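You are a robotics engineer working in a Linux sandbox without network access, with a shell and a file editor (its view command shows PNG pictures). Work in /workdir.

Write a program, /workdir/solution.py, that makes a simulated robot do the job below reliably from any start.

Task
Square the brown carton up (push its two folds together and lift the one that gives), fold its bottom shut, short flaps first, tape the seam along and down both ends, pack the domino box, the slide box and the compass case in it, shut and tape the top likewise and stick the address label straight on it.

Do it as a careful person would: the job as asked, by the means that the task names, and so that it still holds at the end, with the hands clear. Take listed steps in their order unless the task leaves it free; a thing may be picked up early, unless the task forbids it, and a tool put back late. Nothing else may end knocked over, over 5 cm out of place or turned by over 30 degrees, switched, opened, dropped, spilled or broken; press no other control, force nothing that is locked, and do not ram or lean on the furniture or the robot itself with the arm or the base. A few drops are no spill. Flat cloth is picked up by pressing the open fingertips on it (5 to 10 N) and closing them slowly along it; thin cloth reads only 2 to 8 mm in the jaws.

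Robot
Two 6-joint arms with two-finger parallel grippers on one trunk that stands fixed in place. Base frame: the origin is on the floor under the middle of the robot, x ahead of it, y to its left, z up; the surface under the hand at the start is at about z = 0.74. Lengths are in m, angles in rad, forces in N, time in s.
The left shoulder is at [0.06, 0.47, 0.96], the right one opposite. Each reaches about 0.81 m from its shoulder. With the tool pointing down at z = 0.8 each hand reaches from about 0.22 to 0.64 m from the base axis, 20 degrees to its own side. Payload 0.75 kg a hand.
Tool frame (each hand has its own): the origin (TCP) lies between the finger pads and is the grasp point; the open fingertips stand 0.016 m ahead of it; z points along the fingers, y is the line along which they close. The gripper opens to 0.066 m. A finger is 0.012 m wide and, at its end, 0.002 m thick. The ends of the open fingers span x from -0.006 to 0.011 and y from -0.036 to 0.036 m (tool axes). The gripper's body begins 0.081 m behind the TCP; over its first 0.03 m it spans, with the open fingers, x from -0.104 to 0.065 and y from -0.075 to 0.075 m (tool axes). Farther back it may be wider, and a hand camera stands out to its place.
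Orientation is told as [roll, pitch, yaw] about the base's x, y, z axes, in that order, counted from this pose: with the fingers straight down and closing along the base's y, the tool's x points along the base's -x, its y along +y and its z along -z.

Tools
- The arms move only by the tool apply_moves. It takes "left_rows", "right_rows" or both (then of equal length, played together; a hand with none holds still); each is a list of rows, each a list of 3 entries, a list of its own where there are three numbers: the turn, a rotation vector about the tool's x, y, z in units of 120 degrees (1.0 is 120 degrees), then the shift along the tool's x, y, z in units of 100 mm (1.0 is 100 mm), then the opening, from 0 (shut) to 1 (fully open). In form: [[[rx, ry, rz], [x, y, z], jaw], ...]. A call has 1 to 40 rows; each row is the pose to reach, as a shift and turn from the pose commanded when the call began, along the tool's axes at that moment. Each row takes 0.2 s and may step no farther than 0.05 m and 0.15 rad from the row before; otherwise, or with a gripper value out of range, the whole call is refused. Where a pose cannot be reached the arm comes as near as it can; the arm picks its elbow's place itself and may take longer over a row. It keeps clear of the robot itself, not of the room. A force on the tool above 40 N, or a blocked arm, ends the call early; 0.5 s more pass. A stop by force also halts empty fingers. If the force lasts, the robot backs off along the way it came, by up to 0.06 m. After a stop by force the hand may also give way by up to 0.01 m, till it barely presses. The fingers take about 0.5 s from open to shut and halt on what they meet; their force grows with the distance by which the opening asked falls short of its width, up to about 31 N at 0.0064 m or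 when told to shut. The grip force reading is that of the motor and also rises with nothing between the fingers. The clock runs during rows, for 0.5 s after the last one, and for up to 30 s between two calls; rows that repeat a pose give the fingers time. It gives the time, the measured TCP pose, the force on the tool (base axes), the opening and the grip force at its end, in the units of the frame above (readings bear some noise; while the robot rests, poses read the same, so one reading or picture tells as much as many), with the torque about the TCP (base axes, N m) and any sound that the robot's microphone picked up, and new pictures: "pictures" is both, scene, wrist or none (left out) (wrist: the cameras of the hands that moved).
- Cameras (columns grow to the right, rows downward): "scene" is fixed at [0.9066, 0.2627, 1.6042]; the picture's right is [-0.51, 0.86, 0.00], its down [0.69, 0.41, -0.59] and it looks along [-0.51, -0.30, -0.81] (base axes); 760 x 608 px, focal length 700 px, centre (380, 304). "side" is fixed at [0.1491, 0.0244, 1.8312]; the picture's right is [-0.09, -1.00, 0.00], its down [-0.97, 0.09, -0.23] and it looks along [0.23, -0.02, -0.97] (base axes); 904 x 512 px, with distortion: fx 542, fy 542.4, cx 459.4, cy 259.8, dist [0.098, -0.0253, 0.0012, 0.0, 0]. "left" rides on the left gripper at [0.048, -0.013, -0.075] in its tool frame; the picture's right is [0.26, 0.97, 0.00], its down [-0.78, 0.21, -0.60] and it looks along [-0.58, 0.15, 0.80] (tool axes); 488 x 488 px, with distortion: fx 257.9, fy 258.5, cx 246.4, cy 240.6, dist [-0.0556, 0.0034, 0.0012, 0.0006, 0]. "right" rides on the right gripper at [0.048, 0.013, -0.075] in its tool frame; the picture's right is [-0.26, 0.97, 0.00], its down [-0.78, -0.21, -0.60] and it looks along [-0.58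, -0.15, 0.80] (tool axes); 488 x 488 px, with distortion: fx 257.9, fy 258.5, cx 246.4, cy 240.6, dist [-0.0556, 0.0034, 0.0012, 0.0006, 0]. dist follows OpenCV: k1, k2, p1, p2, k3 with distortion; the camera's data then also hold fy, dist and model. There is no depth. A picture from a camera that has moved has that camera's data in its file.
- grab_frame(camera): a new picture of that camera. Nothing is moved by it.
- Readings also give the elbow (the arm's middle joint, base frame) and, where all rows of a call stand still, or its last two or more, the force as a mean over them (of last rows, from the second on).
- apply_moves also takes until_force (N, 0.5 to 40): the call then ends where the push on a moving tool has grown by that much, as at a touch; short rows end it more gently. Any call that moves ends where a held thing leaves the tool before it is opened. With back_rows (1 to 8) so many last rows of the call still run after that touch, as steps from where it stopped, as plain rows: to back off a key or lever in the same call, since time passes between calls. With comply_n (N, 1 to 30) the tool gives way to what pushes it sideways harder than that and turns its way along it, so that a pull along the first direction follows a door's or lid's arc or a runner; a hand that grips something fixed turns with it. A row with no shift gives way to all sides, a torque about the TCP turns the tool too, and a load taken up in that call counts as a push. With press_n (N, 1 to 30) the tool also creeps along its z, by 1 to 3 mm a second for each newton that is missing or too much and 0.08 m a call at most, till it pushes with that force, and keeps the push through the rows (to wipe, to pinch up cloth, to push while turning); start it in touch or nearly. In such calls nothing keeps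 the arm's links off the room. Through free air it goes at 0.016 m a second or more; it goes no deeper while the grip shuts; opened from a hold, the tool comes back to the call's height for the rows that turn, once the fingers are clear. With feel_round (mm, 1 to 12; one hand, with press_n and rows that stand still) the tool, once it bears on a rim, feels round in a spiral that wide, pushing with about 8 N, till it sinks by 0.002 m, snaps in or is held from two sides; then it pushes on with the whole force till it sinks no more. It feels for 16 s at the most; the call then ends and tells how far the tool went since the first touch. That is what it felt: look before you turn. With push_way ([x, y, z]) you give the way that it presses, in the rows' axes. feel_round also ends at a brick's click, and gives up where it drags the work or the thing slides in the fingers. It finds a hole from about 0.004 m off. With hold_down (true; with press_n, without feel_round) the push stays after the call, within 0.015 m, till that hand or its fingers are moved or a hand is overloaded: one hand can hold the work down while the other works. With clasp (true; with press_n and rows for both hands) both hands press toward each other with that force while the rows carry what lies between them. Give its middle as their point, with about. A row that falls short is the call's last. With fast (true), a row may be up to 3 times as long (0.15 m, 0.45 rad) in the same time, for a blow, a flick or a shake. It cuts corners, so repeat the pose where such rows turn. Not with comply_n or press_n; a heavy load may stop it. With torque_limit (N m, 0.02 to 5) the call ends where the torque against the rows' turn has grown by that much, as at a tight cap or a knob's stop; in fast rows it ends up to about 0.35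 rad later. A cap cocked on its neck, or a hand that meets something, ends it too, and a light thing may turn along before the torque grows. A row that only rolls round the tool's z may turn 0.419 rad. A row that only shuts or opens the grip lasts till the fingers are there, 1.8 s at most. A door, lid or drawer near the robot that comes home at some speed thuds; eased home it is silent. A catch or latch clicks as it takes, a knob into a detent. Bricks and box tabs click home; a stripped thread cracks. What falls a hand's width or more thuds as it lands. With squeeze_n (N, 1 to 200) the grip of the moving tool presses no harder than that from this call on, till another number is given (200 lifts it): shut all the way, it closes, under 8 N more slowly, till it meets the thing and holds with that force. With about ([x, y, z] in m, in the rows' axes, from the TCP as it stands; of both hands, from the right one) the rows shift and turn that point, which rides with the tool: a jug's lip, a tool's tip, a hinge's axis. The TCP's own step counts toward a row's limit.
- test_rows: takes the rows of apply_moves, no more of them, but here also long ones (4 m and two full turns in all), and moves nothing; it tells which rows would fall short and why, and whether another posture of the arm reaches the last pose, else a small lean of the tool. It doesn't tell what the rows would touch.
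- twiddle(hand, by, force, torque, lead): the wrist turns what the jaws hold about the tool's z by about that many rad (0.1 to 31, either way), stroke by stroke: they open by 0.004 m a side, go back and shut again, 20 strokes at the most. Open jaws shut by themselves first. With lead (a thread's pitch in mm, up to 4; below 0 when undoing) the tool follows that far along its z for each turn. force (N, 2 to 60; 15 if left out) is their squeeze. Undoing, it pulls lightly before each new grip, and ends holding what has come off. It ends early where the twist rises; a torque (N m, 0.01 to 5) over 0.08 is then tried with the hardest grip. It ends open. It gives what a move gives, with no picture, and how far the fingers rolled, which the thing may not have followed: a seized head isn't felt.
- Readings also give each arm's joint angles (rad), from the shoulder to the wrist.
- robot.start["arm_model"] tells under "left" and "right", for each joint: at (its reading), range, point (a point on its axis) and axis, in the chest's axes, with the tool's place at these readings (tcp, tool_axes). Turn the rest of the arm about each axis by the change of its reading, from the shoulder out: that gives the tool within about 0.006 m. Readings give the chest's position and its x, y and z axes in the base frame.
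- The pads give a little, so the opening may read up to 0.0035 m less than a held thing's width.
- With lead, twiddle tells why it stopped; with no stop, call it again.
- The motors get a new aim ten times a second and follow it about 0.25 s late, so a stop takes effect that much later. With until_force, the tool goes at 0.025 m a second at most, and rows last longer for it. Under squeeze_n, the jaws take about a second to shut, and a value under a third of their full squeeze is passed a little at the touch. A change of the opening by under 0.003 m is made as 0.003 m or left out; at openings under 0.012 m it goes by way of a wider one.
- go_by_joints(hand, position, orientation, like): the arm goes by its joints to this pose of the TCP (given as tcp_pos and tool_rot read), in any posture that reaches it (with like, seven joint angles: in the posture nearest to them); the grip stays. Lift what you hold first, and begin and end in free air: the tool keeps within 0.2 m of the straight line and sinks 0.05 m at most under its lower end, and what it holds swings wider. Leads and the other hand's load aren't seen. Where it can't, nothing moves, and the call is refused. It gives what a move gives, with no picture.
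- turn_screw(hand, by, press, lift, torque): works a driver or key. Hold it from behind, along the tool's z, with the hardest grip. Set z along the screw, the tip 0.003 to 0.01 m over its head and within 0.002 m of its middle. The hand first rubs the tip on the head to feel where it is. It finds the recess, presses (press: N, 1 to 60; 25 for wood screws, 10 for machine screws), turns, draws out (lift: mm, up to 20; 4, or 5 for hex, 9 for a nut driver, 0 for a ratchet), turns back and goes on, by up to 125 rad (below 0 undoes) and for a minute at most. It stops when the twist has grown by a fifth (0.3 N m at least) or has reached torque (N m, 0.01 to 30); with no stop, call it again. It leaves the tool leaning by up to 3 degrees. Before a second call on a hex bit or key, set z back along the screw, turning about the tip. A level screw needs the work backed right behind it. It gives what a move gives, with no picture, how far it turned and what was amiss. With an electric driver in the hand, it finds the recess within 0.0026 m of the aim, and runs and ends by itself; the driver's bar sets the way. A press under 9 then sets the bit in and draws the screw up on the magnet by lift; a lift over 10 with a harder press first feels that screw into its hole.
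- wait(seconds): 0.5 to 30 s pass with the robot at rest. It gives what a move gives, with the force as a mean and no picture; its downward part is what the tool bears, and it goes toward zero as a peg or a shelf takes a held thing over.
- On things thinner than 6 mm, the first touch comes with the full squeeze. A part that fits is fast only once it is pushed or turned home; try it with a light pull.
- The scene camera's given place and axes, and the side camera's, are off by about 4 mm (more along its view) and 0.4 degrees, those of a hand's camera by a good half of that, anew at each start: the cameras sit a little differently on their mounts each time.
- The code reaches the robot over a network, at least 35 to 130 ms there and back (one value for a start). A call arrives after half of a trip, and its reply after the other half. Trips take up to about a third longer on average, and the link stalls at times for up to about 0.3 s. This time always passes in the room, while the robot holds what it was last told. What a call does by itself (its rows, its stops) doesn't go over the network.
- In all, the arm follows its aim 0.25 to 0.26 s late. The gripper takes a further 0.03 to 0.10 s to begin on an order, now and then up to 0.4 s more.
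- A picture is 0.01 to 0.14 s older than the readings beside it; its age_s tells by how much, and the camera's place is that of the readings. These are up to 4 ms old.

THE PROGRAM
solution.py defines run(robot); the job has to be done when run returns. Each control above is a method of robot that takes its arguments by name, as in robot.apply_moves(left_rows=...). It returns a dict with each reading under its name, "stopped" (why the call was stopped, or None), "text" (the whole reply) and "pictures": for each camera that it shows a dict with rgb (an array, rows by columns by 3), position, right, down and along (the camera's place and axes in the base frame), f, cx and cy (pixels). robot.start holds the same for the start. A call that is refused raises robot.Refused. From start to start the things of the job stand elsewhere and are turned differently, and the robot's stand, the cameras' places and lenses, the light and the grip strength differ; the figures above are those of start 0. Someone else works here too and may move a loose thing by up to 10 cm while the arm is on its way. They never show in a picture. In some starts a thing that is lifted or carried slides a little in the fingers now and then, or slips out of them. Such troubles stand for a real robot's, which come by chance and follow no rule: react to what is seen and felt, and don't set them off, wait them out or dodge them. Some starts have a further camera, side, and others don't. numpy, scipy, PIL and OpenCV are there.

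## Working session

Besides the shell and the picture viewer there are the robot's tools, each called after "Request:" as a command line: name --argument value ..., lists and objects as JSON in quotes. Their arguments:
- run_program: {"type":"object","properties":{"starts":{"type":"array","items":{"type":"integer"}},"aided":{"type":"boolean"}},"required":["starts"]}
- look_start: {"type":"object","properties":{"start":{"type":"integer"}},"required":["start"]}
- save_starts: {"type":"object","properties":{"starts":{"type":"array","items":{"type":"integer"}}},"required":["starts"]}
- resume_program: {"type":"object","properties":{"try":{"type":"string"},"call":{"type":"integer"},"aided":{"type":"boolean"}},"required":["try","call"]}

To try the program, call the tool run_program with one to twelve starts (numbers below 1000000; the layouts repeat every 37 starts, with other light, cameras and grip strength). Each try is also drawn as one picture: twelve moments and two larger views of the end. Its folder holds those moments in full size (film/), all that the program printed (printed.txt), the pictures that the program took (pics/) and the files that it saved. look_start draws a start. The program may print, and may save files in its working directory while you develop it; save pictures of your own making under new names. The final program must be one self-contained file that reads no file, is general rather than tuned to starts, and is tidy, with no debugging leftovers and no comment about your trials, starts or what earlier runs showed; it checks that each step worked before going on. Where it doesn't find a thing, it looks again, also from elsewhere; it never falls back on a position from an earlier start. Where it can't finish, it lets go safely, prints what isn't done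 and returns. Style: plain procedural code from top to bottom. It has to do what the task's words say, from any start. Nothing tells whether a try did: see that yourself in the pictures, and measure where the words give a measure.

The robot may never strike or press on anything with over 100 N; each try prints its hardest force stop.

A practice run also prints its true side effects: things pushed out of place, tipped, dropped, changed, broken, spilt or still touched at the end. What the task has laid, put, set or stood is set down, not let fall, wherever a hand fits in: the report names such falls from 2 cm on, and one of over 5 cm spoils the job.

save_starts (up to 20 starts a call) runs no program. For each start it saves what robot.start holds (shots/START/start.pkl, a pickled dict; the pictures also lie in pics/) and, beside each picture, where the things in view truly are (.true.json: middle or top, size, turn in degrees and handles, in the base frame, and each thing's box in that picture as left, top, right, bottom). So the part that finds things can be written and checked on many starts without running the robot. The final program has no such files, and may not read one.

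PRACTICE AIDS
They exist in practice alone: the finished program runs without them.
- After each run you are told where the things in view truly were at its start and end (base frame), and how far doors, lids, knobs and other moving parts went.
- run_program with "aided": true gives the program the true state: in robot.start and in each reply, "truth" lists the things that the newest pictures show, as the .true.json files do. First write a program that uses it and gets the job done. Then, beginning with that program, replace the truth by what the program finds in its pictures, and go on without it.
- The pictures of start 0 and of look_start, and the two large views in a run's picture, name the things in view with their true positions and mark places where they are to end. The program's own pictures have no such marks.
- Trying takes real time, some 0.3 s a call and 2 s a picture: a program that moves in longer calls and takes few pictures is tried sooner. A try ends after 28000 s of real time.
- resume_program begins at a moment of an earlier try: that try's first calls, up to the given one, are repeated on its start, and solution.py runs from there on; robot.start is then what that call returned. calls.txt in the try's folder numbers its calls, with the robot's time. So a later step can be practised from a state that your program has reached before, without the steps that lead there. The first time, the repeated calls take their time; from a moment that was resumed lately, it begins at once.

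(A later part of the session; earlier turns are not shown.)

```bash
cd /workdir/dev; ls; wc -l p*.py dev_rt.py; cat build.py
```

```text
build.py
calres.pkl
dev_rt.py
dry.py
ed.py
go.sh
h1.py
lg.sh
mont.py
off.py
old
p1_base.py
p2_see.py
p2t_things.py
p3_plan.py
p4_start.py
p5_carton.py
p6_room.py
p7_fold.py
p8_tape.py
p9_job.py
pm.sh
sim.py
x1.py
x40.py
x41.py
x42.py
x43.py
   325 p1_base.py
   375 p2_see.py
   126 p2t_things.py
   152 p3_plan.py
   153 p4_start.py
   135 p5_carton.py
   232 p6_room.py
   329 p7_fold.py
   274 p8_tape.py
   216 p9_job.py
   118 dev_rt.py
  2435 total
"""build.py LAST [RUN FIRST] [x=EXP.py] [noside]: solution.py from the parts; runs steps FIRST..LAST"""
import sys, glob, base64, pickle, zlib
d='/workdir/dev/'; a=sys.argv[1:]
exp=[x[2:] for x in a if x.startswith('x=')]; without=('side',) if 'noside' in a else (); a=[x for x in a if not x.startswith('x=') and x!='noside']
src=''.join(open(f).read() for f in sorted(glob.glob(d+'p[0-9]*.py')))+open(d+'dev_rt.py').read()+''.join(open(d+x).read() for x in exp)
blob=None; first=0
if len(a)>1:
    run=(glob.glob('/workdir/runs/%s_*'%a[1]) or glob.glob('/workdir/runs/%s'%a[1].replace(':','_start')))[0]; first=int(a[2]) if a[2].isdigit() else 0
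    raw=open(run+'/mark_%s.pkl'%a[2],'rb').read(); blob=base64.b64encode(zlib.compress(raw)).decode()
    print('resume',run.split('/')[-1],'call',pickle.loads(raw)['n'])
src+='\n\ndef run(robot):\n    dev_run(robot, %d, %s, %r, %r)\n'%(first,a[0],blob,without)
compile(src,'s','exec'); open('/workdir/solution.py','w').write(src)
```

```bash
cd /workdir/dev; cat p1_base.py p3_plan.py
```

```text
"""Set up, pack, tape and label the brown carton."""
import cv2
import numpy as np
from scipy.ndimage import map_coordinates
from scipy.sparse.csgraph import dijkstra
from scipy.spatial import ConvexHull
from scipy.spatial.distance import cdist
from scipy.spatial.transform import Rotation

TABLE = 0.74
X, Y, Z = np.eye(3)
DOWN = np.diag([-1.0, 1.0, -1.0])
HANDS = ('left', 'right')
SIGN = {'left': -1.0, 'right': 1.0}

# What the program knows: commands, calibration and where things are.
S = {'cmd': {}, 'aim': {}, 'way': {}, 'force': {}, 'jaw': {}, 'cal': {}, 'gain': {}, 'mount': {}, 'things': {}, 'load': {},
     'point': {}, 'weight': {}, 'place': {}, 'held': {}, 'rest': {}, 'done': [], 'guesses': []}
LINK = {}


class Failed(Exception):
    """A step that can't be finished."""


def check(condition, complaint):
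    if not condition:
        raise Failed(complaint)


# ---------------------------------------------------------------- geometry

def unit(v):
    v = np.asarray(v, float)
    return v / np.linalg.norm(v)


def turn(vector):
    return cv2.Rodrigues(np.asarray(vector, float))[0]


def rot(axis, degrees):
    return turn(unit(axis) * np.radians(degrees))


def pose(p=(0, 0, 0), R=np.eye(3)):
    T = np.eye(4)
    T[:3, :3] = R
    T[:3, 3] = p
    return T


def small(x):
    """Pose from a shift and a rotation vector."""
    return pose(x[:3], turn(x[3:6]))


def planar(x, y, yaw, z=TABLE):
    return pose([x, y, z], turn([0, 0, yaw]))


def yaw_of(T):
    return np.arctan2(T[1, 0], T[0, 0])


def wrap(angle):
    return (angle + np.pi) % (2 * np.pi) - np.pi


def inv(T):
    return pose(-T[:3, :3].T @ T[:3, 3], T[:3, :3].T)


def apply(T, points):
    return np.asarray(points, float) @ T[:3, :3].T + T[:3, 3]


def shifted(T, d):
    return pose(T[:3, 3] + d, T[:3, :3])


def frame(z, y):
    """Axes with the given z, and y as near as can be to the given one."""
    z = unit(z)
    y = unit(np.asarray(y, float) - z * np.dot(y, z))
    return np.column_stack([np.cross(y, z), y, z])


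def tip(p, R):
    """Tool pose that puts the middle between the fingertips at p."""
    return pose(np.asarray(p, float) - R @ [0.002, 0, 0.016], R)


def lattice(xs, ys, z, count=24):
    return np.stack(np.meshgrid(np.linspace(*xs, count), np.linspace(*ys, count), [z]), -1).reshape(-1, 3)


def rotvec(R):
    return Rotation.from_matrix(R).as_rotvec()


def between(A, B, t):
    R = A[:3, :3] @ turn(t * rotvec(A[:3, :3].T @ B[:3, :3]))
    return pose(A[:3, 3] + t * (B[:3, 3] - A[:3, 3]), R)


def gap(A, B):
    cos = (np.trace(A[:3, :3].T @ B[:3, :3]) - 1) / 2
    return np.linalg.norm(A[:3, 3] - B[:3, 3]), np.arccos(np.clip(cos, -1, 1))


# -------------------------------------------------------------- kinematics

LIMITS = np.array([[-3.054, 3.054], [-1.815, 1.222], [0.035, 3.107],
                   [-3.054, 3.054], [-1.833, 2.199], [-3.054, 3.054]])
LINKS = np.array([[0, 0, 0], [0, 0, 0], [0.0595, 0, 0.3], [0, 0, 0.2], [0, 0, 0.1], [0, 0, 0.1997]])
STIFFNESS = np.array([70, 270, 240, 80, 120, 6.0])
FRICTION = np.array([0.0016, 0.0130, 0.0068, 0.002, 0.002, 0.002])
# An arm's calibration: joint offsets (6), base pose (6), camera mount (6).
ARM_PRIOR = np.r_[np.radians([1, 1, 1, 3, 3, 3]), [0.007] * 3, np.radians([0.8, 0.8, 0.01]),
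                  [0.002] * 3, np.radians([0.25] * 3)]
NOMINAL = np.zeros(18)


def shoulder(hand, cal):
    return shifted(small(cal[6:12]), [0.06, -0.47 * SIGN[hand], 0.96])


def chain(hand, q, cal=None):
    """Frames of the six links; the last is the tool's."""
    cal = S['cal'][hand] if cal is None else cal
    T, frames = shoulder(hand, cal), []
    for j, angle in enumerate(q + cal[:6]):
        T = T @ pose(LINKS[j], turn(angle * (Y if j in (1, 2, 4) else SIGN[hand] * Z)))
        frames.append(T)
    return frames


def fk(hand, q, cal=None):
    return chain(hand, q, cal)[-1]


def postures(hand, T, cal=None):
    """Joint readings for a tool pose: none, or one for each way the wrist can bend."""
    cal = S['cal'][hand] if cal is None else cal
    s, T = SIGN[hand], inv(shoulder(hand, cal)) @ T
    w = T[:3, 3] - LINKS[5, 2] * T[:3, 2]
    upper, lower, crank = np.hypot(0.3, 0.0595), 0.3, np.arctan2(0.0595, 0.3)
    cos = (w @ w - upper ** 2 - lower ** 2) / (2 * upper * lower)
    if abs(cos) > 1:
        return []
    waist, bend = np.arctan2(w[1], w[0]), np.arccos(cos)
    lift = np.arctan2(np.hypot(w[0], w[1]), w[2]) - np.arctan2(lower * np.sin(bend), upper + lower * cos) - crank
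    M = (turn(waist * Z) @ turn((lift + bend + crank) * Y)).T @ T[:3, :3]
    pitch = np.arccos(np.clip(M[2, 2], -1, 1))
    return [wrap(np.array([s * waist, lift, bend + crank, s * np.arctan2(k * M[1, 2], k * M[0, 2]), k * pitch,
                           s * np.arctan2(k * M[2, 1], -k * M[2, 0])]) - cal[:6]) for k in (1, -1)]


def margin(q):
    """How far the joints are from their ends and from a stretched elbow."""
    return min(np.min(q - LIMITS[:, 0]), np.min(LIMITS[:, 1] - q), q[2] - 0.36)


def nearest(hand, T, like, cal=None):
    found = [q for q in postures(hand, T, cal) if margin(q) > 0.02]
    return min(found, key=lambda q: np.abs(q - like).sum()) if found else None


def sag(hand, q):
    """How far gravity pulls the joints from their command."""
    F = chain(hand, q, NOMINAL)
    masses = [(1, 0.8, apply(F[1], [0.04, 0, 0.2])), (2, 0.32, apply(F[2], [0, 0, 0.1])),
              (2, 0.41, apply(F[3], [0, 0, 0.05])), (2, 0.7, apply(F[4], [0, 0, 0.1]))]
    out = np.zeros(6)
    for j in (1, 2):
        out[j] = 0.0026 * sum(F[j][:3, 1] @ np.cross(c - F[j][:3, 3], -9.81 * m * Z) for k, m, c in masses if k >= j)
    return out


def lead(hand, q, force):
    """How far the command has to lie ahead of the joints to bear the load and to push with this force."""
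    F = chain(hand, q)
    middle, weight = S['weight'].get(hand, (np.zeros(3), 0))
    points = apply(F[5], [S['point'].get(hand, [0, 0, 0.016]), middle])
    axes = [T[:3, 1] if j in (1, 2, 4) else SIGN[hand] * T[:3, 2] for j, T in enumerate(F)]
    return np.array([axis @ np.cross(points - T[:3, 3], [force, weight * Z]).sum(0) for axis, T in zip(axes, F)]) / STIFFNESS


def read_pose(hand, reply):
    return pose(reply[hand + '_tcp_pos'], Rotation.from_euler('xyz', reply[hand + '_tool_rot']).as_matrix() @ DOWN)


def joints(hand):
    """The joint readings, refined by the finer reading of the tool's place."""
    q = np.delete(LINK['last'][hand + '_joint angles'], 2)
    fine = min(postures(hand, read_pose(hand, LINK['last']), NOMINAL) or [q], key=lambda p: np.abs(p - q).sum())
    return fine if np.abs(fine - q).max() < 0.01 else q


def tool(hand):
    """Where the tool truly is."""
    return fk(hand, joints(hand))


def aimed(hand):
    """Where the tool was last sent."""
    return fk(hand, S['aim'][hand])


def width(hand):
    return LINK['last'][hand + '_width']


# ------------------------------------------------------------------ motion

def call(name, **args):
    reply = getattr(LINK['robot'], name)(**args)
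    if name != 'grab_frame':
        LINK['last'] = reply
        LINK['sounds'] = LINK.get('sounds', '') + ''.join(line for line in reply['text'].splitlines() if line.startswith('heard'))
    after_call(name, reply)  # DEV
    return reply


def listen():
    """What the microphone has picked up since it was last asked."""
    return LINK.pop('sounds', '')


def resync(hand, q=None):
    """Give the arm a command that is known exactly: this posture, or to stay where it is."""
    q = joints(hand) if q is None else q
    T = fk(hand, q - sag(hand, q), NOMINAL)
    call('go_by_joints', hand=hand, position=T[:3, 3].tolist(), like=np.insert(q, 2, 0).tolist(),
         orientation=Rotation.from_matrix(T[:3, :3] @ DOWN).as_euler('xyz').tolist())
    S['cmd'][hand], S['aim'][hand], S['way'][hand], S['force'][hand] = T, q, np.zeros(6), np.zeros(3)


def follow(hand, poses, start=None):
    """Joint path through the poses, or None if the arm can't follow them."""
    q, path = S['aim'][hand] if start is None else start, []
    for T in poses:
        new = nearest(hand, T, q)
        if new is None or np.abs(new - q).max() > 0.9:
            return None
        q = new
        path.append(q)
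    return path


def subdivide(ways, step, angle, rows=1):
    """Cut the hands' way points into common small steps."""
    out = {hand: [] for hand in ways}
    for k in range(max(len(way) for way in ways.values()) - 1):
        legs = {hand: (way[min(k, len(way) - 1)], way[min(k + 1, len(way) - 1)]) for hand, way in ways.items()}
        sizes = [gap(*leg) for leg in legs.values()]
        n = int(max(rows, *(np.ceil(max(d / step, a / angle) - 1e-6) for d, a in sizes)))
        for hand, leg in legs.items():
            out[hand] += [between(*leg, (i + 1) / n) for i in range(n)]
    return out


def play(paths, jaws=None, rest=0, forces=None):
    """Run joint paths, one row for each point, making up for sag and friction and adding the forces to push with."""
    S['jaw'].update(jaws or {})
    poses = {}
    for hand, path in paths.items():
        poses[hand], q, way = [S['cmd'][hand]], S['aim'][hand], S['way'][hand]
        before = S['force'][hand]
        S['force'][hand] = np.asarray((forces or {}).get(hand, before), float)
        ahead = q + lead(hand, q, before)
        for k, q in enumerate(path):
            behind, ahead = ahead, q + lead(hand, q, before + (S['force'][hand] - before) * (k + 1) / len(path))
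            way = np.clip(way + (ahead - behind) / 0.002, -1, 1)
            poses[hand].append(fk(hand, ahead - sag(hand, q) + way * FRICTION, NOMINAL))
        poses[hand] += poses[hand][-1:] * rest
        S['aim'][hand], S['way'][hand] = q, way
    poses = subdivide(poses, 0.048, 0.145)
    for i in range(0, len(next(iter(poses.values()))), 40):
        args = {}
        for hand in paths:
            steps = [inv(S['cmd'][hand]) @ T for T in poses[hand][i:i + 40]]
            args[hand + '_rows'] = [[(rotvec(D[:3, :3]) / np.radians(120)).tolist(), (10 * D[:3, 3]).tolist(), S['jaw'][hand]]
                                    for D in steps]
            S['cmd'][hand] = poses[hand][i:i + 40][-1]
        reply = call('apply_moves', **args)
        if reply['stopped'] or 'out of reach' in reply['text']:
            for hand in paths:
                resync(hand)
            raise Failed(reply['stopped'] or 'an arm does not reach')


def move(left=None, right=None, jaws=None, step=0.03, angle=0.11, rest=0, forces=None, rows=1):
    """Move the hands in straight lines through one pose or a list of poses each."""
    goals = {'left': left, 'right': right}
    ways = {}
    for hand in HANDS:
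        if goals[hand] is not None or hand in (jaws or {}) or hand in (forces or {}):
            goal = aimed(hand) if goals[hand] is None else goals[hand]
            ways[hand] = [aimed(hand)] + (goal if isinstance(goal, list) else [goal])
    paths = {hand: follow(hand, poses) for hand, poses in subdivide(ways, step, angle, rows).items()}
    check(None not in paths.values(), 'an arm does not reach')
    play(paths, jaws, rest, forces)


def swing(goals, jaws=None, speed=1.0):
    """Move by joints, through one posture or a list of postures for each hand."""
    ways = {hand: [S['aim'][hand]] + (goal if isinstance(goal, list) else [goal]) for hand, goal in goals.items()}
    paths = {hand: [] for hand in goals}
    for k in range(max(len(way) for way in ways.values()) - 1):
        legs = {hand: (way[min(k, len(way) - 1)], way[min(k + 1, len(way) - 1)]) for hand, way in ways.items()}
        n = 1
        for hand, (a, b) in legs.items():
            poses = [fk(hand, a + t * (b - a)) for t in np.linspace(0, 1, 9)]
            d, r = 8 * np.max([gap(A, B) for A, B in zip(poses, poses[1:])], 0)
            n = max(n, int(np.ceil(max(d / 0.033, r / 0.115, np.abs(b - a).max() / 0.2) / speed)))
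        for hand, (a, b) in legs.items():
            paths[hand] += [a + (i + 1) / n * (b - a) for i in range(n)]
    play(paths, jaws)


def grip(rest=3, **jaws):
    move(jaws=jaws, rest=rest)



# ---------------------------------------------------------------- planning

FURNITURE = [(pose([0.7, 0, TABLE - 0.1]), np.array([0.6, 1.2, 0.1])),
             (pose([0, 0, 0.73]), np.array([0.175, 0.7, 0.1]))]


def obstacles(skip=()):
    """Poses and half sizes of the blocks that the arms keep off."""
    blocks = [] if 'table' in skip else list(FURNITURE)
    for name, (poses, halves) in S['things'].items():
        if name not in skip:
            blocks += zip(poses, halves)
    return np.array([T for T, _ in blocks]), np.array([half for _, half in blocks])


def distances(centres, radii, blocks):
    poses, halves = blocks
    d = np.abs(np.einsum('nbi,bij->nbj', centres[:, None] - poses[:, :3, 3], poses[:, :3, :3])) - halves
    return np.linalg.norm(np.maximum(d, 0), axis=2) + np.minimum(d.max(2), 0) - radii[:, None]


def loaded_balls(hand, q, jaw=None):
    centres, radii = arm_balls(hand, q, 0.066 * (S['jaw'][hand] if jaw is None else jaw))
    if hand in S['load']:
        load = S['load'][hand]
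        return np.vstack([centres, apply(fk(hand, q), load[:, :3])]), np.r_[radii, load[:, 3]]
    return centres, radii


def clearance(hand, q, blocks, jaw=None, other=None, first=0):
    """Least distance of an arm, from its ball number `first` on, to the blocks and the other arm's balls."""
    centres, radii = loaded_balls(hand, q, jaw)
    least = distances(centres[first:], radii[first:], blocks).min()
    if other is not None:
        least = min(least, np.min(cdist(centres, other[0]) - radii[:, None] - other[1]) - 0.005)
    return least


def other_arm(hand):
    other = HANDS[hand == 'left']
    return loaded_balls(other, S['aim'][other])


def travel(hand, goal, jaw=None, room=0.02, skip=()):
    """Bring an arm to a posture on a way that is clear of everything known."""
    start, blocks, other = S['aim'][hand], obstacles(skip), other_arm(hand)
    jaw = None if hand in S['load'] else jaw
    wide = max(S['jaw'][hand], jaw or 0)
    nodes = [start, goal]
    ends = [clearance(hand, q, blocks, wide, other) for q in nodes]
    for q in (start, goal):
        T = fk(hand, q)
        for way in (Z, -T[:3, 2], unit(Z - X), unit(Z - SIGN[hand] * Y)):
            nodes += [nearest(hand, shifted(T, d * way), q) for d in (0.04, 0.09, 0.16)]
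    rng = np.random.default_rng(0)
    for t in rng.random(40):
        nodes.append(np.r_[rng.uniform([-0.2, -0.7, 0.7], [1.1, 0.3, 1.9]), (start + t * (goal - start))[3:]])
    nodes = np.array(nodes[:2] + [q for q in nodes[2:] if q is not None and clearance(hand, q, blocks, wide, other) > room])

    def free(a, b):
        count = int(np.max(np.abs(b - a) * [40, 40, 35, 15, 18, 10])) + 2
        for t in np.linspace(0, 1, count + 1)[1:-1]:
            q = a + t * (b - a)
            need = min(room, *(end - 0.002 + 0.05 * np.abs(q - node).max() for end, node in zip(ends, nodes)))
            if clearance(hand, q, blocks, wide, other) < need:
                return False
        return True

    cost, checked = cdist(*[nodes * [2, 2, 2, 1, 1, 0.5]] * 2) + 0.1, set()
    while True:
        lengths, before = dijkstra(cost, indices=0, return_predecessors=True)
        if np.isinf(lengths[1]):
            raise Failed('no clear way for the %s arm' % hand)
        way = [1]
        while way[0] != 0:
            way.insert(0, before[way[0]])
        for leg in zip(way, way[1:]):
            if leg not in checked and not free(*nodes[list(leg)]):
                cost[leg] = 0
                break
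            checked.add(leg)
        else:
            break
    swing({hand: list(nodes[way[1:]])}, None if jaw is None else {hand: jaw})
    if np.abs(joints(hand) - goal).max() > 0.3:
        log('POSTURE', joints(hand), goal)  # DEV
        resync(hand, goal)


def park(*hands):
    for hand in hands or HANDS:
        travel(hand, np.array([0.15, -0.35, 1.65, 0, 1.6, 0.15]), 1)


def camera_on(hand, eye, target, up):
    """Tool pose that lets the hand's camera look from eye at target, seen above the fingers."""
    camera = pose(eye, frame(np.asarray(target) - eye, -np.asarray(up, float)) @ rot(X, -14))
    return camera @ inv(S['mount'][hand])


def settle(within=0.0015, tries=3, **goals):
    """Correct the commands until the hands truly are at these poses."""
    for _ in range(tries):
        errors = {hand: T[:3, 3] - tool(hand)[:3, 3] for hand, T in goals.items()}
        fixes = {hand: shifted(aimed(hand), np.clip(e, -0.01, 0.01)) for hand, e in errors.items() if np.abs(e).max() > within}
        if not fixes:
            break
        move(**fixes)


def rate(hand, poses, blocks, jaw, other=None, first=0):
    """The best joint path through the poses, with a mark for its room to the joints' ends and to the blocks."""
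    best = (-np.inf, None)
    poses = poses[:1] + subdivide({hand: poses}, 0.08, 0.3)[hand]
    for start in postures(hand, poses[0]):
        path = follow(hand, poses, start)
        if path is not None:
            joint_room = min(0.4, *(min(margin(q), abs(q[4]) - 0.1) for q in path))
            room = min(0.4, *(20 * clearance(hand, q, blocks, jaw, other, first) for q in path))
            effort = 0.02 * np.abs(path[0] - S['aim'][hand]).max() + 0.15 * (start[4] < 0)
            best = max(best, (min(joint_room, room) + 0.1 * (joint_room + room) - effort, path), key=lambda b: b[0])
    return best


def choose(hand, paths, blocks, jaw, other=None, first=0):
    """The best of some paths: its mark, its joint path and the path itself."""
    options = [(*rate(hand, path, blocks, jaw, other, first), path) for path in paths]
    return max(options, key=lambda option: option[0], default=(-np.inf, None, None))


def enter(hand, paths, blocks, jaw, room=0.01, first=0):
    """Choose a path and travel to its start."""
    mark, q, path = choose(hand, paths, blocks, jaw, other_arm(hand), first)
    log('  enter', hand, sys._getframe(1).f_code.co_qualname.split('.')[0], round(mark, 2), [p is path for p in paths + [None]].index(True))  # DEV
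    check(q is not None, 'the %s arm does not reach' % hand)
    travel(hand, q[0], jaw, room)
    return path


def watch(target, hands=HANDS, distance=0.36):
    """Bring the hands' cameras to where they see the target from their own sides."""
    for hand in hands:
        blocks, other, options = obstacles(), other_arm(hand), []
        for side in (55, 75, 95):
            for height in (35, 50):
                way = rot(Z, SIGN[hand] * side) @ rot(Y, height) @ -X
                for up in (-Z, unit(-Z - X), -X):
                    T = camera_on(hand, target + distance * way, target, up)
                    options.append(rate(hand, [T], blocks, 1, other))
        travel(hand, max(options, key=lambda o: o[0])[1][0], 1)
```

```bash
cd /workdir/dev; cat p2_see.py
```

```text
# ----------------------------------------------------------------- cameras

FIXED_PRIOR = np.r_[[0.005] * 3, np.radians([0.4] * 3)]
TABLE_COLOUR, CARD_COLOUR = np.array([119, 100, 84]), np.array([188, 150, 104])


def view(name, picture):
    """A picture with what is needed to place its camera."""
    axes = np.column_stack([picture['right'], picture['down'], picture['along']])
    u, _, vt = np.linalg.svd(axes)
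    v = {'name': name, 'rgb': np.asarray(picture['rgb'], np.float32) * S['gain'].get(name, 1), 'told': pose(picture['position'], u @ vt),
         'f': np.array([picture['f'], picture.get('fy', picture['f'])]),
         'c': np.array([picture['cx'], picture['cy']]), 'dist': np.array(picture.get('dist', np.zeros(5)), float),
         'q': {hand: joints(hand) for hand in HANDS}, 'width': {hand: width(hand) for hand in HANDS}}
    if name in HANDS:
        v['told'] = inv(read_pose(name, LINK['last'])) @ v['told']
    v['T'] = camera_pose(v, S['cal'][name])
    return v


def camera_pose(v, cal):
    if v['name'] in HANDS:
        return fk(v['name'], v['q'][v['name']], cal) @ v['told'] @ small(cal[12:])
    return v['told'] @ small(cal)


def look(*names):
    return [view(name, call('grab_frame', camera=name)['pictures'][name]) for name in names]


def fixed_cameras():
    return [name for name in ('side', 'scene') if name in S['cal']]


def project(v, points, T=None):
    T = v['T'] if T is None else T
    p = (np.asarray(points, float) - T[:3, 3]) @ T[:3, :3]
    z = np.maximum(p[..., 2], 1e-4)
    x, y = p[..., 0] / z, p[..., 1] / z
    k1, k2, p1, p2, k3 = v['dist']
    r = np.minimum(x * x + y * y, 3.0)
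    g = 1 + r * (k1 + r * (k2 + r * k3))
    return np.stack([x * g + 2 * p1 * x * y + p2 * (r + 2 * x * x),
                     y * g + p1 * (r + 2 * y * y) + 2 * p2 * x * y], -1) * v['f'] + v['c']


def inside(v, pixels, border=0):
    rows, cols = v['rgb'].shape[:2]
    return np.all((pixels >= border) & (pixels <= [cols - 1 - border, rows - 1 - border]), -1)


def rays(v, pixels):
    K = np.array([[v['f'][0], 0, v['c'][0]], [0, v['f'][1], v['c'][1]], [0, 0, 1]])
    xy = cv2.undistortPoints(np.asarray(pixels, float).reshape(-1, 1, 2), K, v['dist'])[:, 0]
    return np.c_[xy, np.ones(len(xy))] @ v['T'][:3, :3].T


def on_level(v, pixels, z):
    d = rays(v, pixels)
    return v['T'][:3, 3] + d * ((z - v['T'][2, 3]) / d[:, 2:])


def sample(image, pixels):
    """Image values at fractional pixels."""
    flat = pixels.reshape(-1, 2)[:, ::-1].T
    if image.ndim == 2:
        return map_coordinates(image, flat, order=1, mode='nearest').reshape(pixels.shape[:-1])
    return np.stack([sample(image[..., k], pixels) for k in range(image.shape[2])], -1)


def hsv(rgb):
    rgb = np.asarray(rgb, np.float32)
    out = cv2.cvtColor(rgb.reshape(-1, 1, 3) / 255, cv2.COLOR_RGB2HSV).reshape(rgb.shape) if rgb.size else rgb
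    return out[..., 0], out[..., 1], out[..., 2]


def balance(views, points, colour, rank=50):
    """Set a camera's colour balance so that these points, at that rank of yellowness, have the given colour."""
    seen = []
    for v in views:
        pixels = project(v, points)
        seen.append(sample(v['rgb'], pixels[inside(v, pixels, 2) & ~behind_arms(v, points, 0.015)]))
    seen = np.vstack(seen) + 1
    seen = seen[(seen[:, 0] > 1.03 * seen[:, 1]) & (seen[:, 1] > seen[:, 2])]
    if len(seen) < 20:
        return
    seen = seen[np.argsort(seen[:, 1] / seen[:, 2])][len(seen) * (rank - 20) // 100:len(seen) * (rank + 20) // 100]
    gain = (colour / (np.median(seen / seen[:, 1:2], 0) * np.median(seen[:, 1]))).astype(np.float32)
    S['gain'][views[0]['name']] = S['gain'].get(views[0]['name'], 1) * gain
    for v in views:
        v['rgb'] = v['rgb'] * gain
        v.pop('soft', None)


def is_card(rgb):
    r, g, b = np.moveaxis(np.log(rgb + 1), -1, 0)
    return (r - g > 0.11) & (r - g < 0.36) & (g - b > 0.26) & (g - b < 0.62) & (g > 3.8)


def is_robot(rgb):
    _, s, v = hsv(rgb)
    return (v < 0.17) | ((s < 0.14) & (v < 0.5))


def arm_balls(hand, q, opening):
    """An arm and its hand as balls: centres and radii. The fingers' balls come first."""
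    F = chain(hand, q)
    parts = [[x, side * (opening / 2 + y), z, r] for side in (-1, 1) for x, y, z, r in (
        (0.002, 0.002, 0.011, 0.006), (0.002, 0.005, 0, 0.010), (0.002, 0.008, -0.014, 0.014),
        (0.002, 0.012, -0.031, 0.019), (-0.012, 0.016, -0.052, 0.017), (0.014, 0.016, -0.052, 0.017),
        (0, 0.016, -0.07, 0.02))]
    parts += [[x, y, -0.089, 0.018] for x in (-0.017, 0.017) for y in (-0.062, -0.035, 0, 0.035, 0.062)]
    parts += [[0.054, 0.013 * SIGN[hand], -0.081, 0.013], [-0.084, 0, -0.117, 0.029], [-0.045, 0, -0.12, 0.018],
              [0, 0, -0.12, 0.032], [0, 0, -0.155, 0.036], [0, 0, -0.195, 0.04]]
    parts = np.array(parts)
    fore = apply(F[2], [[0, 0, z] for z in np.arange(0, 0.28, 0.034)])
    upper = apply(F[1], [[0, 0, z] for z in np.arange(0, 0.31, 0.05)])
    return np.vstack([apply(F[5], parts[:, :3]), fore, upper]), np.r_[parts[:, 3], [0.038] * 9, [0.045] * 7]


def behind_arms(v, points, slack=0.004):
    """Which points the arms hide from a camera."""
    eye = v['T'][:3, 3]
    d = points - eye
    far = np.linalg.norm(d, axis=1)
    hidden = np.zeros(len(points), bool)
    for hand in HANDS:
        centres, radii = arm_balls(hand, v['q'][hand], v['width'][hand])
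        if hand == v['name']:
            centres, radii = centres[:14], radii[:14] - slack
        along = (d / far[:, None]) @ (centres - eye).T
        off = np.sum((centres - eye) ** 2, 1) - along ** 2
        hidden |= np.any((along > 0) & (along < far[:, None]) & (off < (radii + slack) ** 2), 1)
    return hidden


def hits(eye, points, poses, halves):
    """For the ray to each point and each block: at what share of the way it enters (inf if never)."""
    R = poses[:, :3, :3]
    o = np.einsum('bi,bij->bj', eye - poses[:, :3, 3], R)
    d = np.einsum('ni,bij->nbj', points - eye, R) + 1e-12
    a, b = (-halves - o) / d, (halves - o) / d
    enter, leave = np.minimum(a, b).max(2), np.maximum(a, b).min(2)
    return np.where((enter < leave) & (enter > 0), enter, np.inf)


def block_corners(poses, halves):
    signs = np.array([[i, j, k] for i in (-1, 1) for j in (-1, 1) for k in (-1, 1)])
    return np.array([apply(T, signs * half) for T, half in zip(poses, halves)])


def level_map(v, image, centre, reach, z, cell):
    """An image resampled on a level plane; zero where the camera doesn't see it."""
    ticks = np.arange(-round(reach / cell), round(reach / cell) + 1) * cell
    points = np.stack(np.broadcast_arrays(centre[0] + ticks[None], centre[1] + ticks[:, None], z), -1)
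    pixels = project(v, points).astype(np.float32)
    return cv2.remap(image.astype(np.float32), pixels[..., 0], pixels[..., 1], cv2.INTER_LINEAR)


def colour_votes(v, colour):
    """Per pixel: 1 for the colour, -1 for another, 0 where the robot is."""
    rgb = cv2.GaussianBlur(v['rgb'], (0, 0), 1.0)
    votes = np.where(colour(rgb), 1.0, -1.0)
    arms = np.zeros(votes.shape, np.uint8)
    for hand in HANDS:
        centres, radii = arm_balls(hand, v['q'][hand], v['width'][hand])
        depths = (centres - v['T'][:3, 3]) @ v['T'][:3, 2]
        for pixel, radius, depth in zip(project(v, centres), radii, depths):
            if depth > 0.02 and np.abs(pixel).max() < 3000:
                cv2.circle(arms, tuple(pixel.astype(int).tolist()), int((radius + 0.012) / depth * v['f'][0]), 1, -1)
    _, s, value = hsv(rgb)
    votes[(arms > 0) & ((s < 0.22) | (value < 0.3)) & ((votes < 0) | is_robot(rgb))] = 0
    return votes


def search(layers, centre, reach, yaws, cell=0.004):
    """Best place on the table for a shape: x, y, yaw, match. A layer is a view, its votes and solids about the shape's foot."""
    half = int(1.5 * max(np.abs(solid).max() for *_, solids in layers for solid in solids) / cell) + 10
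    levels = [TABLE + np.mean([solid[:, 2].mean() for solid in solids]) for *_, solids in layers]
    maps = [level_map(v, votes, centre, reach + half * cell, z, cell) for (v, votes, _), z in zip(layers, levels)]
    best = (0, 0, 0, -np.inf)
    for yaw in yaws:
        score = 0
        for (v, _, solids), z, seen in zip(layers, levels, maps):
            eye, mask = v['T'][:3, 3], np.zeros((2 * half + 1,) * 2, np.uint8)
            for solid in solids:
                d = apply(planar(*centre[:2], yaw), solid) - eye
                flat = (eye + d * (z - eye[2]) / np.minimum(d[:, 2:], -0.01))[:, :2] - centre[:2]
                hull = cv2.convexHull(np.round((flat / cell + half) * 8).astype(np.int32))
                cv2.fillConvexPoly(mask, hull, 1, shift=3)
            halo = cv2.dilate(mask, np.ones((9, 9), np.uint8)) - mask
            template = mask / max(1, mask.sum()) - 0.6 * halo / max(1, halo.sum())
            score = score + cv2.matchTemplate(seen, template.astype(np.float32), cv2.TM_CCORR) / (1.6 * len(layers))
        row, col = np.unravel_index(np.argmax(score), score.shape)
        if score[row, col] > best[3]:
            middle = (len(score) - 1) / 2
            best = (centre[0] + (col - middle) * cell, centre[1] + (row - middle) * cell, yaw, score[row, col])
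    return best


def find_edges(v, points, outward, along, colour, window):
    """Near each projected edge point, the step out of the colour: pixel, normal, found, could be seen."""
    if 'soft' not in v:
        v['soft'] = cv2.GaussianBlur(v['rgb'].astype(np.float32), (0, 0), 0.8)
    pixels = project(v, points)
    t = project(v, points + 1e-3 * along) - pixels
    n = t[:, ::-1] * [1, -1] / (np.linalg.norm(t, axis=1)[:, None] + 1e-9)
    n *= np.where(np.sum(n * (project(v, points + 1e-3 * outward) - pixels), 1) < 0, -1, 1)[:, None]
    offsets = np.arange(-2 * window - 6, 2 * window + 7) / 2
    line = pixels[:, None] + offsets[:, None] * n[:, None]
    profile = sample(v['soft'], line)
    own, robot, shown = colour(profile), is_robot(profile), inside(v, line, 1)
    a, b = profile[:, 4:-8], profile[:, 8:-4]
    step = np.linalg.norm(a - b, axis=2) / (np.linalg.norm(a + b, axis=2) / 2 + 60)
    valid = own[:, :-12] & shown[:, :-12] & shown[:, 12:] & ~(robot[:, 12:] & (window > 5))
    score = step * valid * np.where(own[:, 12:], 0.7 if colour is is_card else 0.15, 1) * np.exp(-0.5 * (offsets[6:-6] / window) ** 2)
    k = np.clip(score.argmax(1), 1, score.shape[1] - 2)
    low, top, high = (step[np.arange(len(k)), k + i] for i in (-1, 0, 1))
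    found = (score[np.arange(len(k)), k] > 0.035) & (top >= 0.97 * low) & (top >= 0.97 * high)
    fine = np.clip((high - low) / (2 * np.maximum(2 * top - low - high, 1e-6)), -1, 1)
    middle = len(offsets) // 2
    return pixels + (offsets[6:-6][k] + fine / 2)[:, None] * n, n, found, shown[:, middle] & ~robot[:, middle - 6]


def refine(views, model, outline, x, sigma, windows, cameras=None):
    """Fit the numbers x of a model to edges. Gives x, its spread and each view's share of edges found.

    model(x) gives the poses of its bodies, outline(poses, view, window) the edge points to look for.
    """
    x, start, free = np.array(x, float), np.array(x, float), np.flatnonzero(sigma)
    sigma = np.asarray(sigma, float)[free]
    cameras = cameras or (lambda _: [v['T'] for v in views])
    for window in windows:
        poses, matches = model(x), []
        for v, T in zip(views, cameras(x)):
            v['T'] = T
            body, local, outward, along, colour = outline(poses, v, window)
            points, outward, along = (np.einsum('nij,nj->ni', poses[body, :3, :3], a) for a in (local, outward, along))
            pixels, n, found, shown = find_edges(v, points + poses[body, :3, 3], outward, along, colour, window)
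            matches.append((body[found], np.c_[local, np.ones(len(local))][found], pixels[found], n[found], shown.sum()))

        def misses(x):
            poses = model(x)
            return [np.sum((project(v, np.einsum('nij,nj->ni', poses[body, :3], local), T) - pixels) * n, 1)
                    for v, T, (body, local, pixels, n, _) in zip(views, cameras(x), matches)]

        r = np.concatenate(misses(x))
        J = np.column_stack([(np.concatenate(misses(x + 1e-5 * np.eye(len(x))[j])) - r) / 1e-5 for j in free]) * sigma
        now, change = (x - start)[free] / sigma, np.zeros(len(free))
        for scale in np.geomspace(window, max(0.7, window / 6), 8):
            w = 0.5 / (1 + ((r + J @ change) / scale) ** 2) ** 2 / max(1.0, scale)
            H = J.T @ (w[:, None] * J) + np.eye(len(free))
            change = -np.linalg.solve(H, J.T @ (w * r) + now)
        x[free] += change * sigma
    spread = np.zeros(len(x))
    spread[free] = np.sqrt(np.diag(np.linalg.inv(H))) * sigma
    counts = np.array([[np.sum(np.abs(r) < 1.5), match[4]] for r, match in zip(misses(x), matches)])
    for v, T in zip(views, cameras(x)):
        v['T'] = T
    return x, spread, counts


def face_edges(poses, halves, v, faces, spacing):
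    """Points along the rims of faces (block, axis, side) that the camera sees, and whether a block lies beyond."""
    body, local, outward, along = [], [], [], []
    for b, axis, side in faces:
        for k in range(3):
            if k != axis:
                m = 3 - k - axis
                count = max(2, int(2 * halves[b, m] / spacing))
                for s in (-1, 1):
                    p = np.zeros((count, 3))
                    p[:, axis], p[:, k] = side * halves[b, axis], s * halves[b, k]
                    p[:, m] = np.linspace(-1, 1, count) * (halves[b, m] - 0.005)
                    body += [b] * count
                    local.append(p)
                    outward += [s * np.eye(3)[k]] * count
                    along += [np.eye(3)[m]] * count
    body, local, outward, along = np.array(body), np.vstack(local), np.array(outward), np.array(along)
    eye = v['T'][:3, 3]
    points, inner, outer = (np.einsum('nij,nj->ni', poses[body, :3, :3], local + d * outward) + poses[body, :3, 3]
                            for d in (0, -0.003, 0.007))
    keep = inside(v, project(v, points), 2) & ((points - eye) @ v['T'][:3, 2] > 0.02) & ~behind_arms(v, points)
    keep &= (hits(eye, inner, poses, halves).min(1) > 0.995) & (hits(eye, points, poses, halves * 0.98).min(1) > 0.98)
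    beyond = hits(eye, outer, poses, halves)
    return body[keep], local[keep], outward[keep], along[keep], beyond[keep]


# -------------------------------------------------------------- the carton

LENGTH, BREADTH, HEIGHT, CARD, FLAP = 0.2205, 0.150, 0.096, 0.0035, 0.0755
# The carton's x runs along its long walls, its z toward its bottom. The walls are front (-y), right,
# back and left. Its shape is the angle of its corners, then the inward angles of the four bottom
# flaps and the four top flaps.
FLAT = np.r_[np.radians(2), np.zeros(8)]
ON_FRONT = np.column_stack([X, Z, -Y])
PLATES = np.array([[LENGTH / 2, HEIGHT / 2, CARD / 2], [BREADTH / 2, HEIGHT / 2 - CARD, CARD / 2]] * 2
                  + [[LENGTH / 2 - 0.003, FLAP / 2, CARD / 2], [BREADTH / 2 - 0.003, FLAP / 2, CARD / 2]] * 4)


def plates(T, shape):
    """Poses of the four walls and eight flaps; each has its z outward and its y toward the bottom."""
    slant = np.array([np.cos(shape[0]), np.sin(shape[0]), 0])
    runs = [X, slant, -X, -slant]
    middles = [-slant * BREADTH / 2, X * LENGTH / 2, slant * BREADTH / 2, -X * LENGTH / 2]
    out = []
    for run, middle in zip(runs, middles):
        normal = np.array([run[1], -run[0], 0])
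        out.append(T @ pose(middle + normal * CARD / 2, np.column_stack([run, Z, normal])))
    for k, angle in enumerate(shape[1:]):
        end = 1 if k < 4 else -1
        hinge = pose([0, end * PLATES[k % 4, 1], 0], turn([-end * angle, 0, 0]))
        out.append(out[k % 4] @ hinge @ pose([0, end * FLAP / 2, 0]))
    return np.array(out)


def carton_outline(poses, v, window):
    """Edges of the carton to look for: at first only its outline, later also the clear edges within."""
    eye = v['T'][:3, 3]
    facing = np.einsum('bi,bi->b', eye - poses[:, :3, 3], poses[:, :3, 2])
    facing /= np.linalg.norm(eye - poses[:, :3, 3], axis=1)
    faces = [(b, 2, np.sign(f)) for b, f in enumerate(facing) if abs(f) > 0.12]
    body, local, outward, along, beyond = face_edges(poses, PLATES, v, faces, 0.012)
    keep = np.isinf(beyond.min(1))
    if window <= 5:
        other = poses[beyond.argmin(1), :3, 2]
        hinged = np.where(body < 4, outward[:, 0] == 0, outward[:, 1] * np.where(body < 8, 1, -1) < 0)
        creased = np.abs(np.sum(other * poses[body, :3, 2], 1)) < 0.8
        keep |= creased | ((body >= 4) & ~hinged)
    return body[keep], local[keep], outward[keep], along[keep], is_card


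def lying(x, y, yaw, corner):
    """The carton's pose when it lies on its front wall, with its middle over x, y."""
    return planar(x, y, yaw, TABLE + CARD + BREADTH / 2 * np.sin(corner)) @ pose(R=ON_FRONT)


def find_flat_carton(views):
    """x, y and yaw of the flat carton, with its short top panel toward the robot's left."""
    solids = block_corners(plates(lying(0, 0, 0, FLAT[0]), FLAT), PLATES) - TABLE * Z
    for v in views:
        balance([v], lattice((0.25, 0.65), (-0.5, 0.45), TABLE, 40), TABLE_COLOUR, 30)
    layers = [(v, colour_votes(v, is_card), solids) for v in views]
    x, y, yaw, _ = search(layers, np.array([0.42, 0.0]), 0.26, np.radians(np.arange(-170, -10, 5)), 0.006)
    return search(layers, np.array([x, y]), 0.02, yaw + np.radians(np.arange(-4, 5)))


def calibrate(groups, places, windows):
    """Fit arms and cameras to groups of pictures, each of the flat carton at one place."""
    names = list(S['cal'])
    priors = [ARM_PRIOR if name in HANDS else FIXED_PRIOR for name in names]
    cuts = np.cumsum([len(prior) for prior in priors])
    views = [v for group in groups for v in group]
    for k, group in enumerate(groups):
        for v in group:
            v['group'] = k

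    def model(x):
        return np.vstack([plates(lying(*place, FLAT[0]), FLAT) for place in x[cuts[-1]:].reshape(-1, 3)])

    def outline(poses, v, window):
        body, *rest = carton_outline(poses[12 * v['group']:12 * v['group'] + 12], v, window)
        return body + 12 * v['group'], *rest

    def cameras(x):
        cal = dict(zip(names, np.split(x, cuts)))
        return [camera_pose(v, cal[v['name']]) for v in views]

    start = np.r_[np.zeros(cuts[-1]), np.ravel(places)]
    x, spread, counts = refine(views, model, outline, start, np.r_[np.concatenate(priors), [0.02, 0.02, 0.05] * len(groups)],
                               windows, cameras)
    S['cal'] = dict(zip(names, np.split(x, cuts)))
    return x[cuts[-1]:].reshape(-1, 3), spread, counts
```

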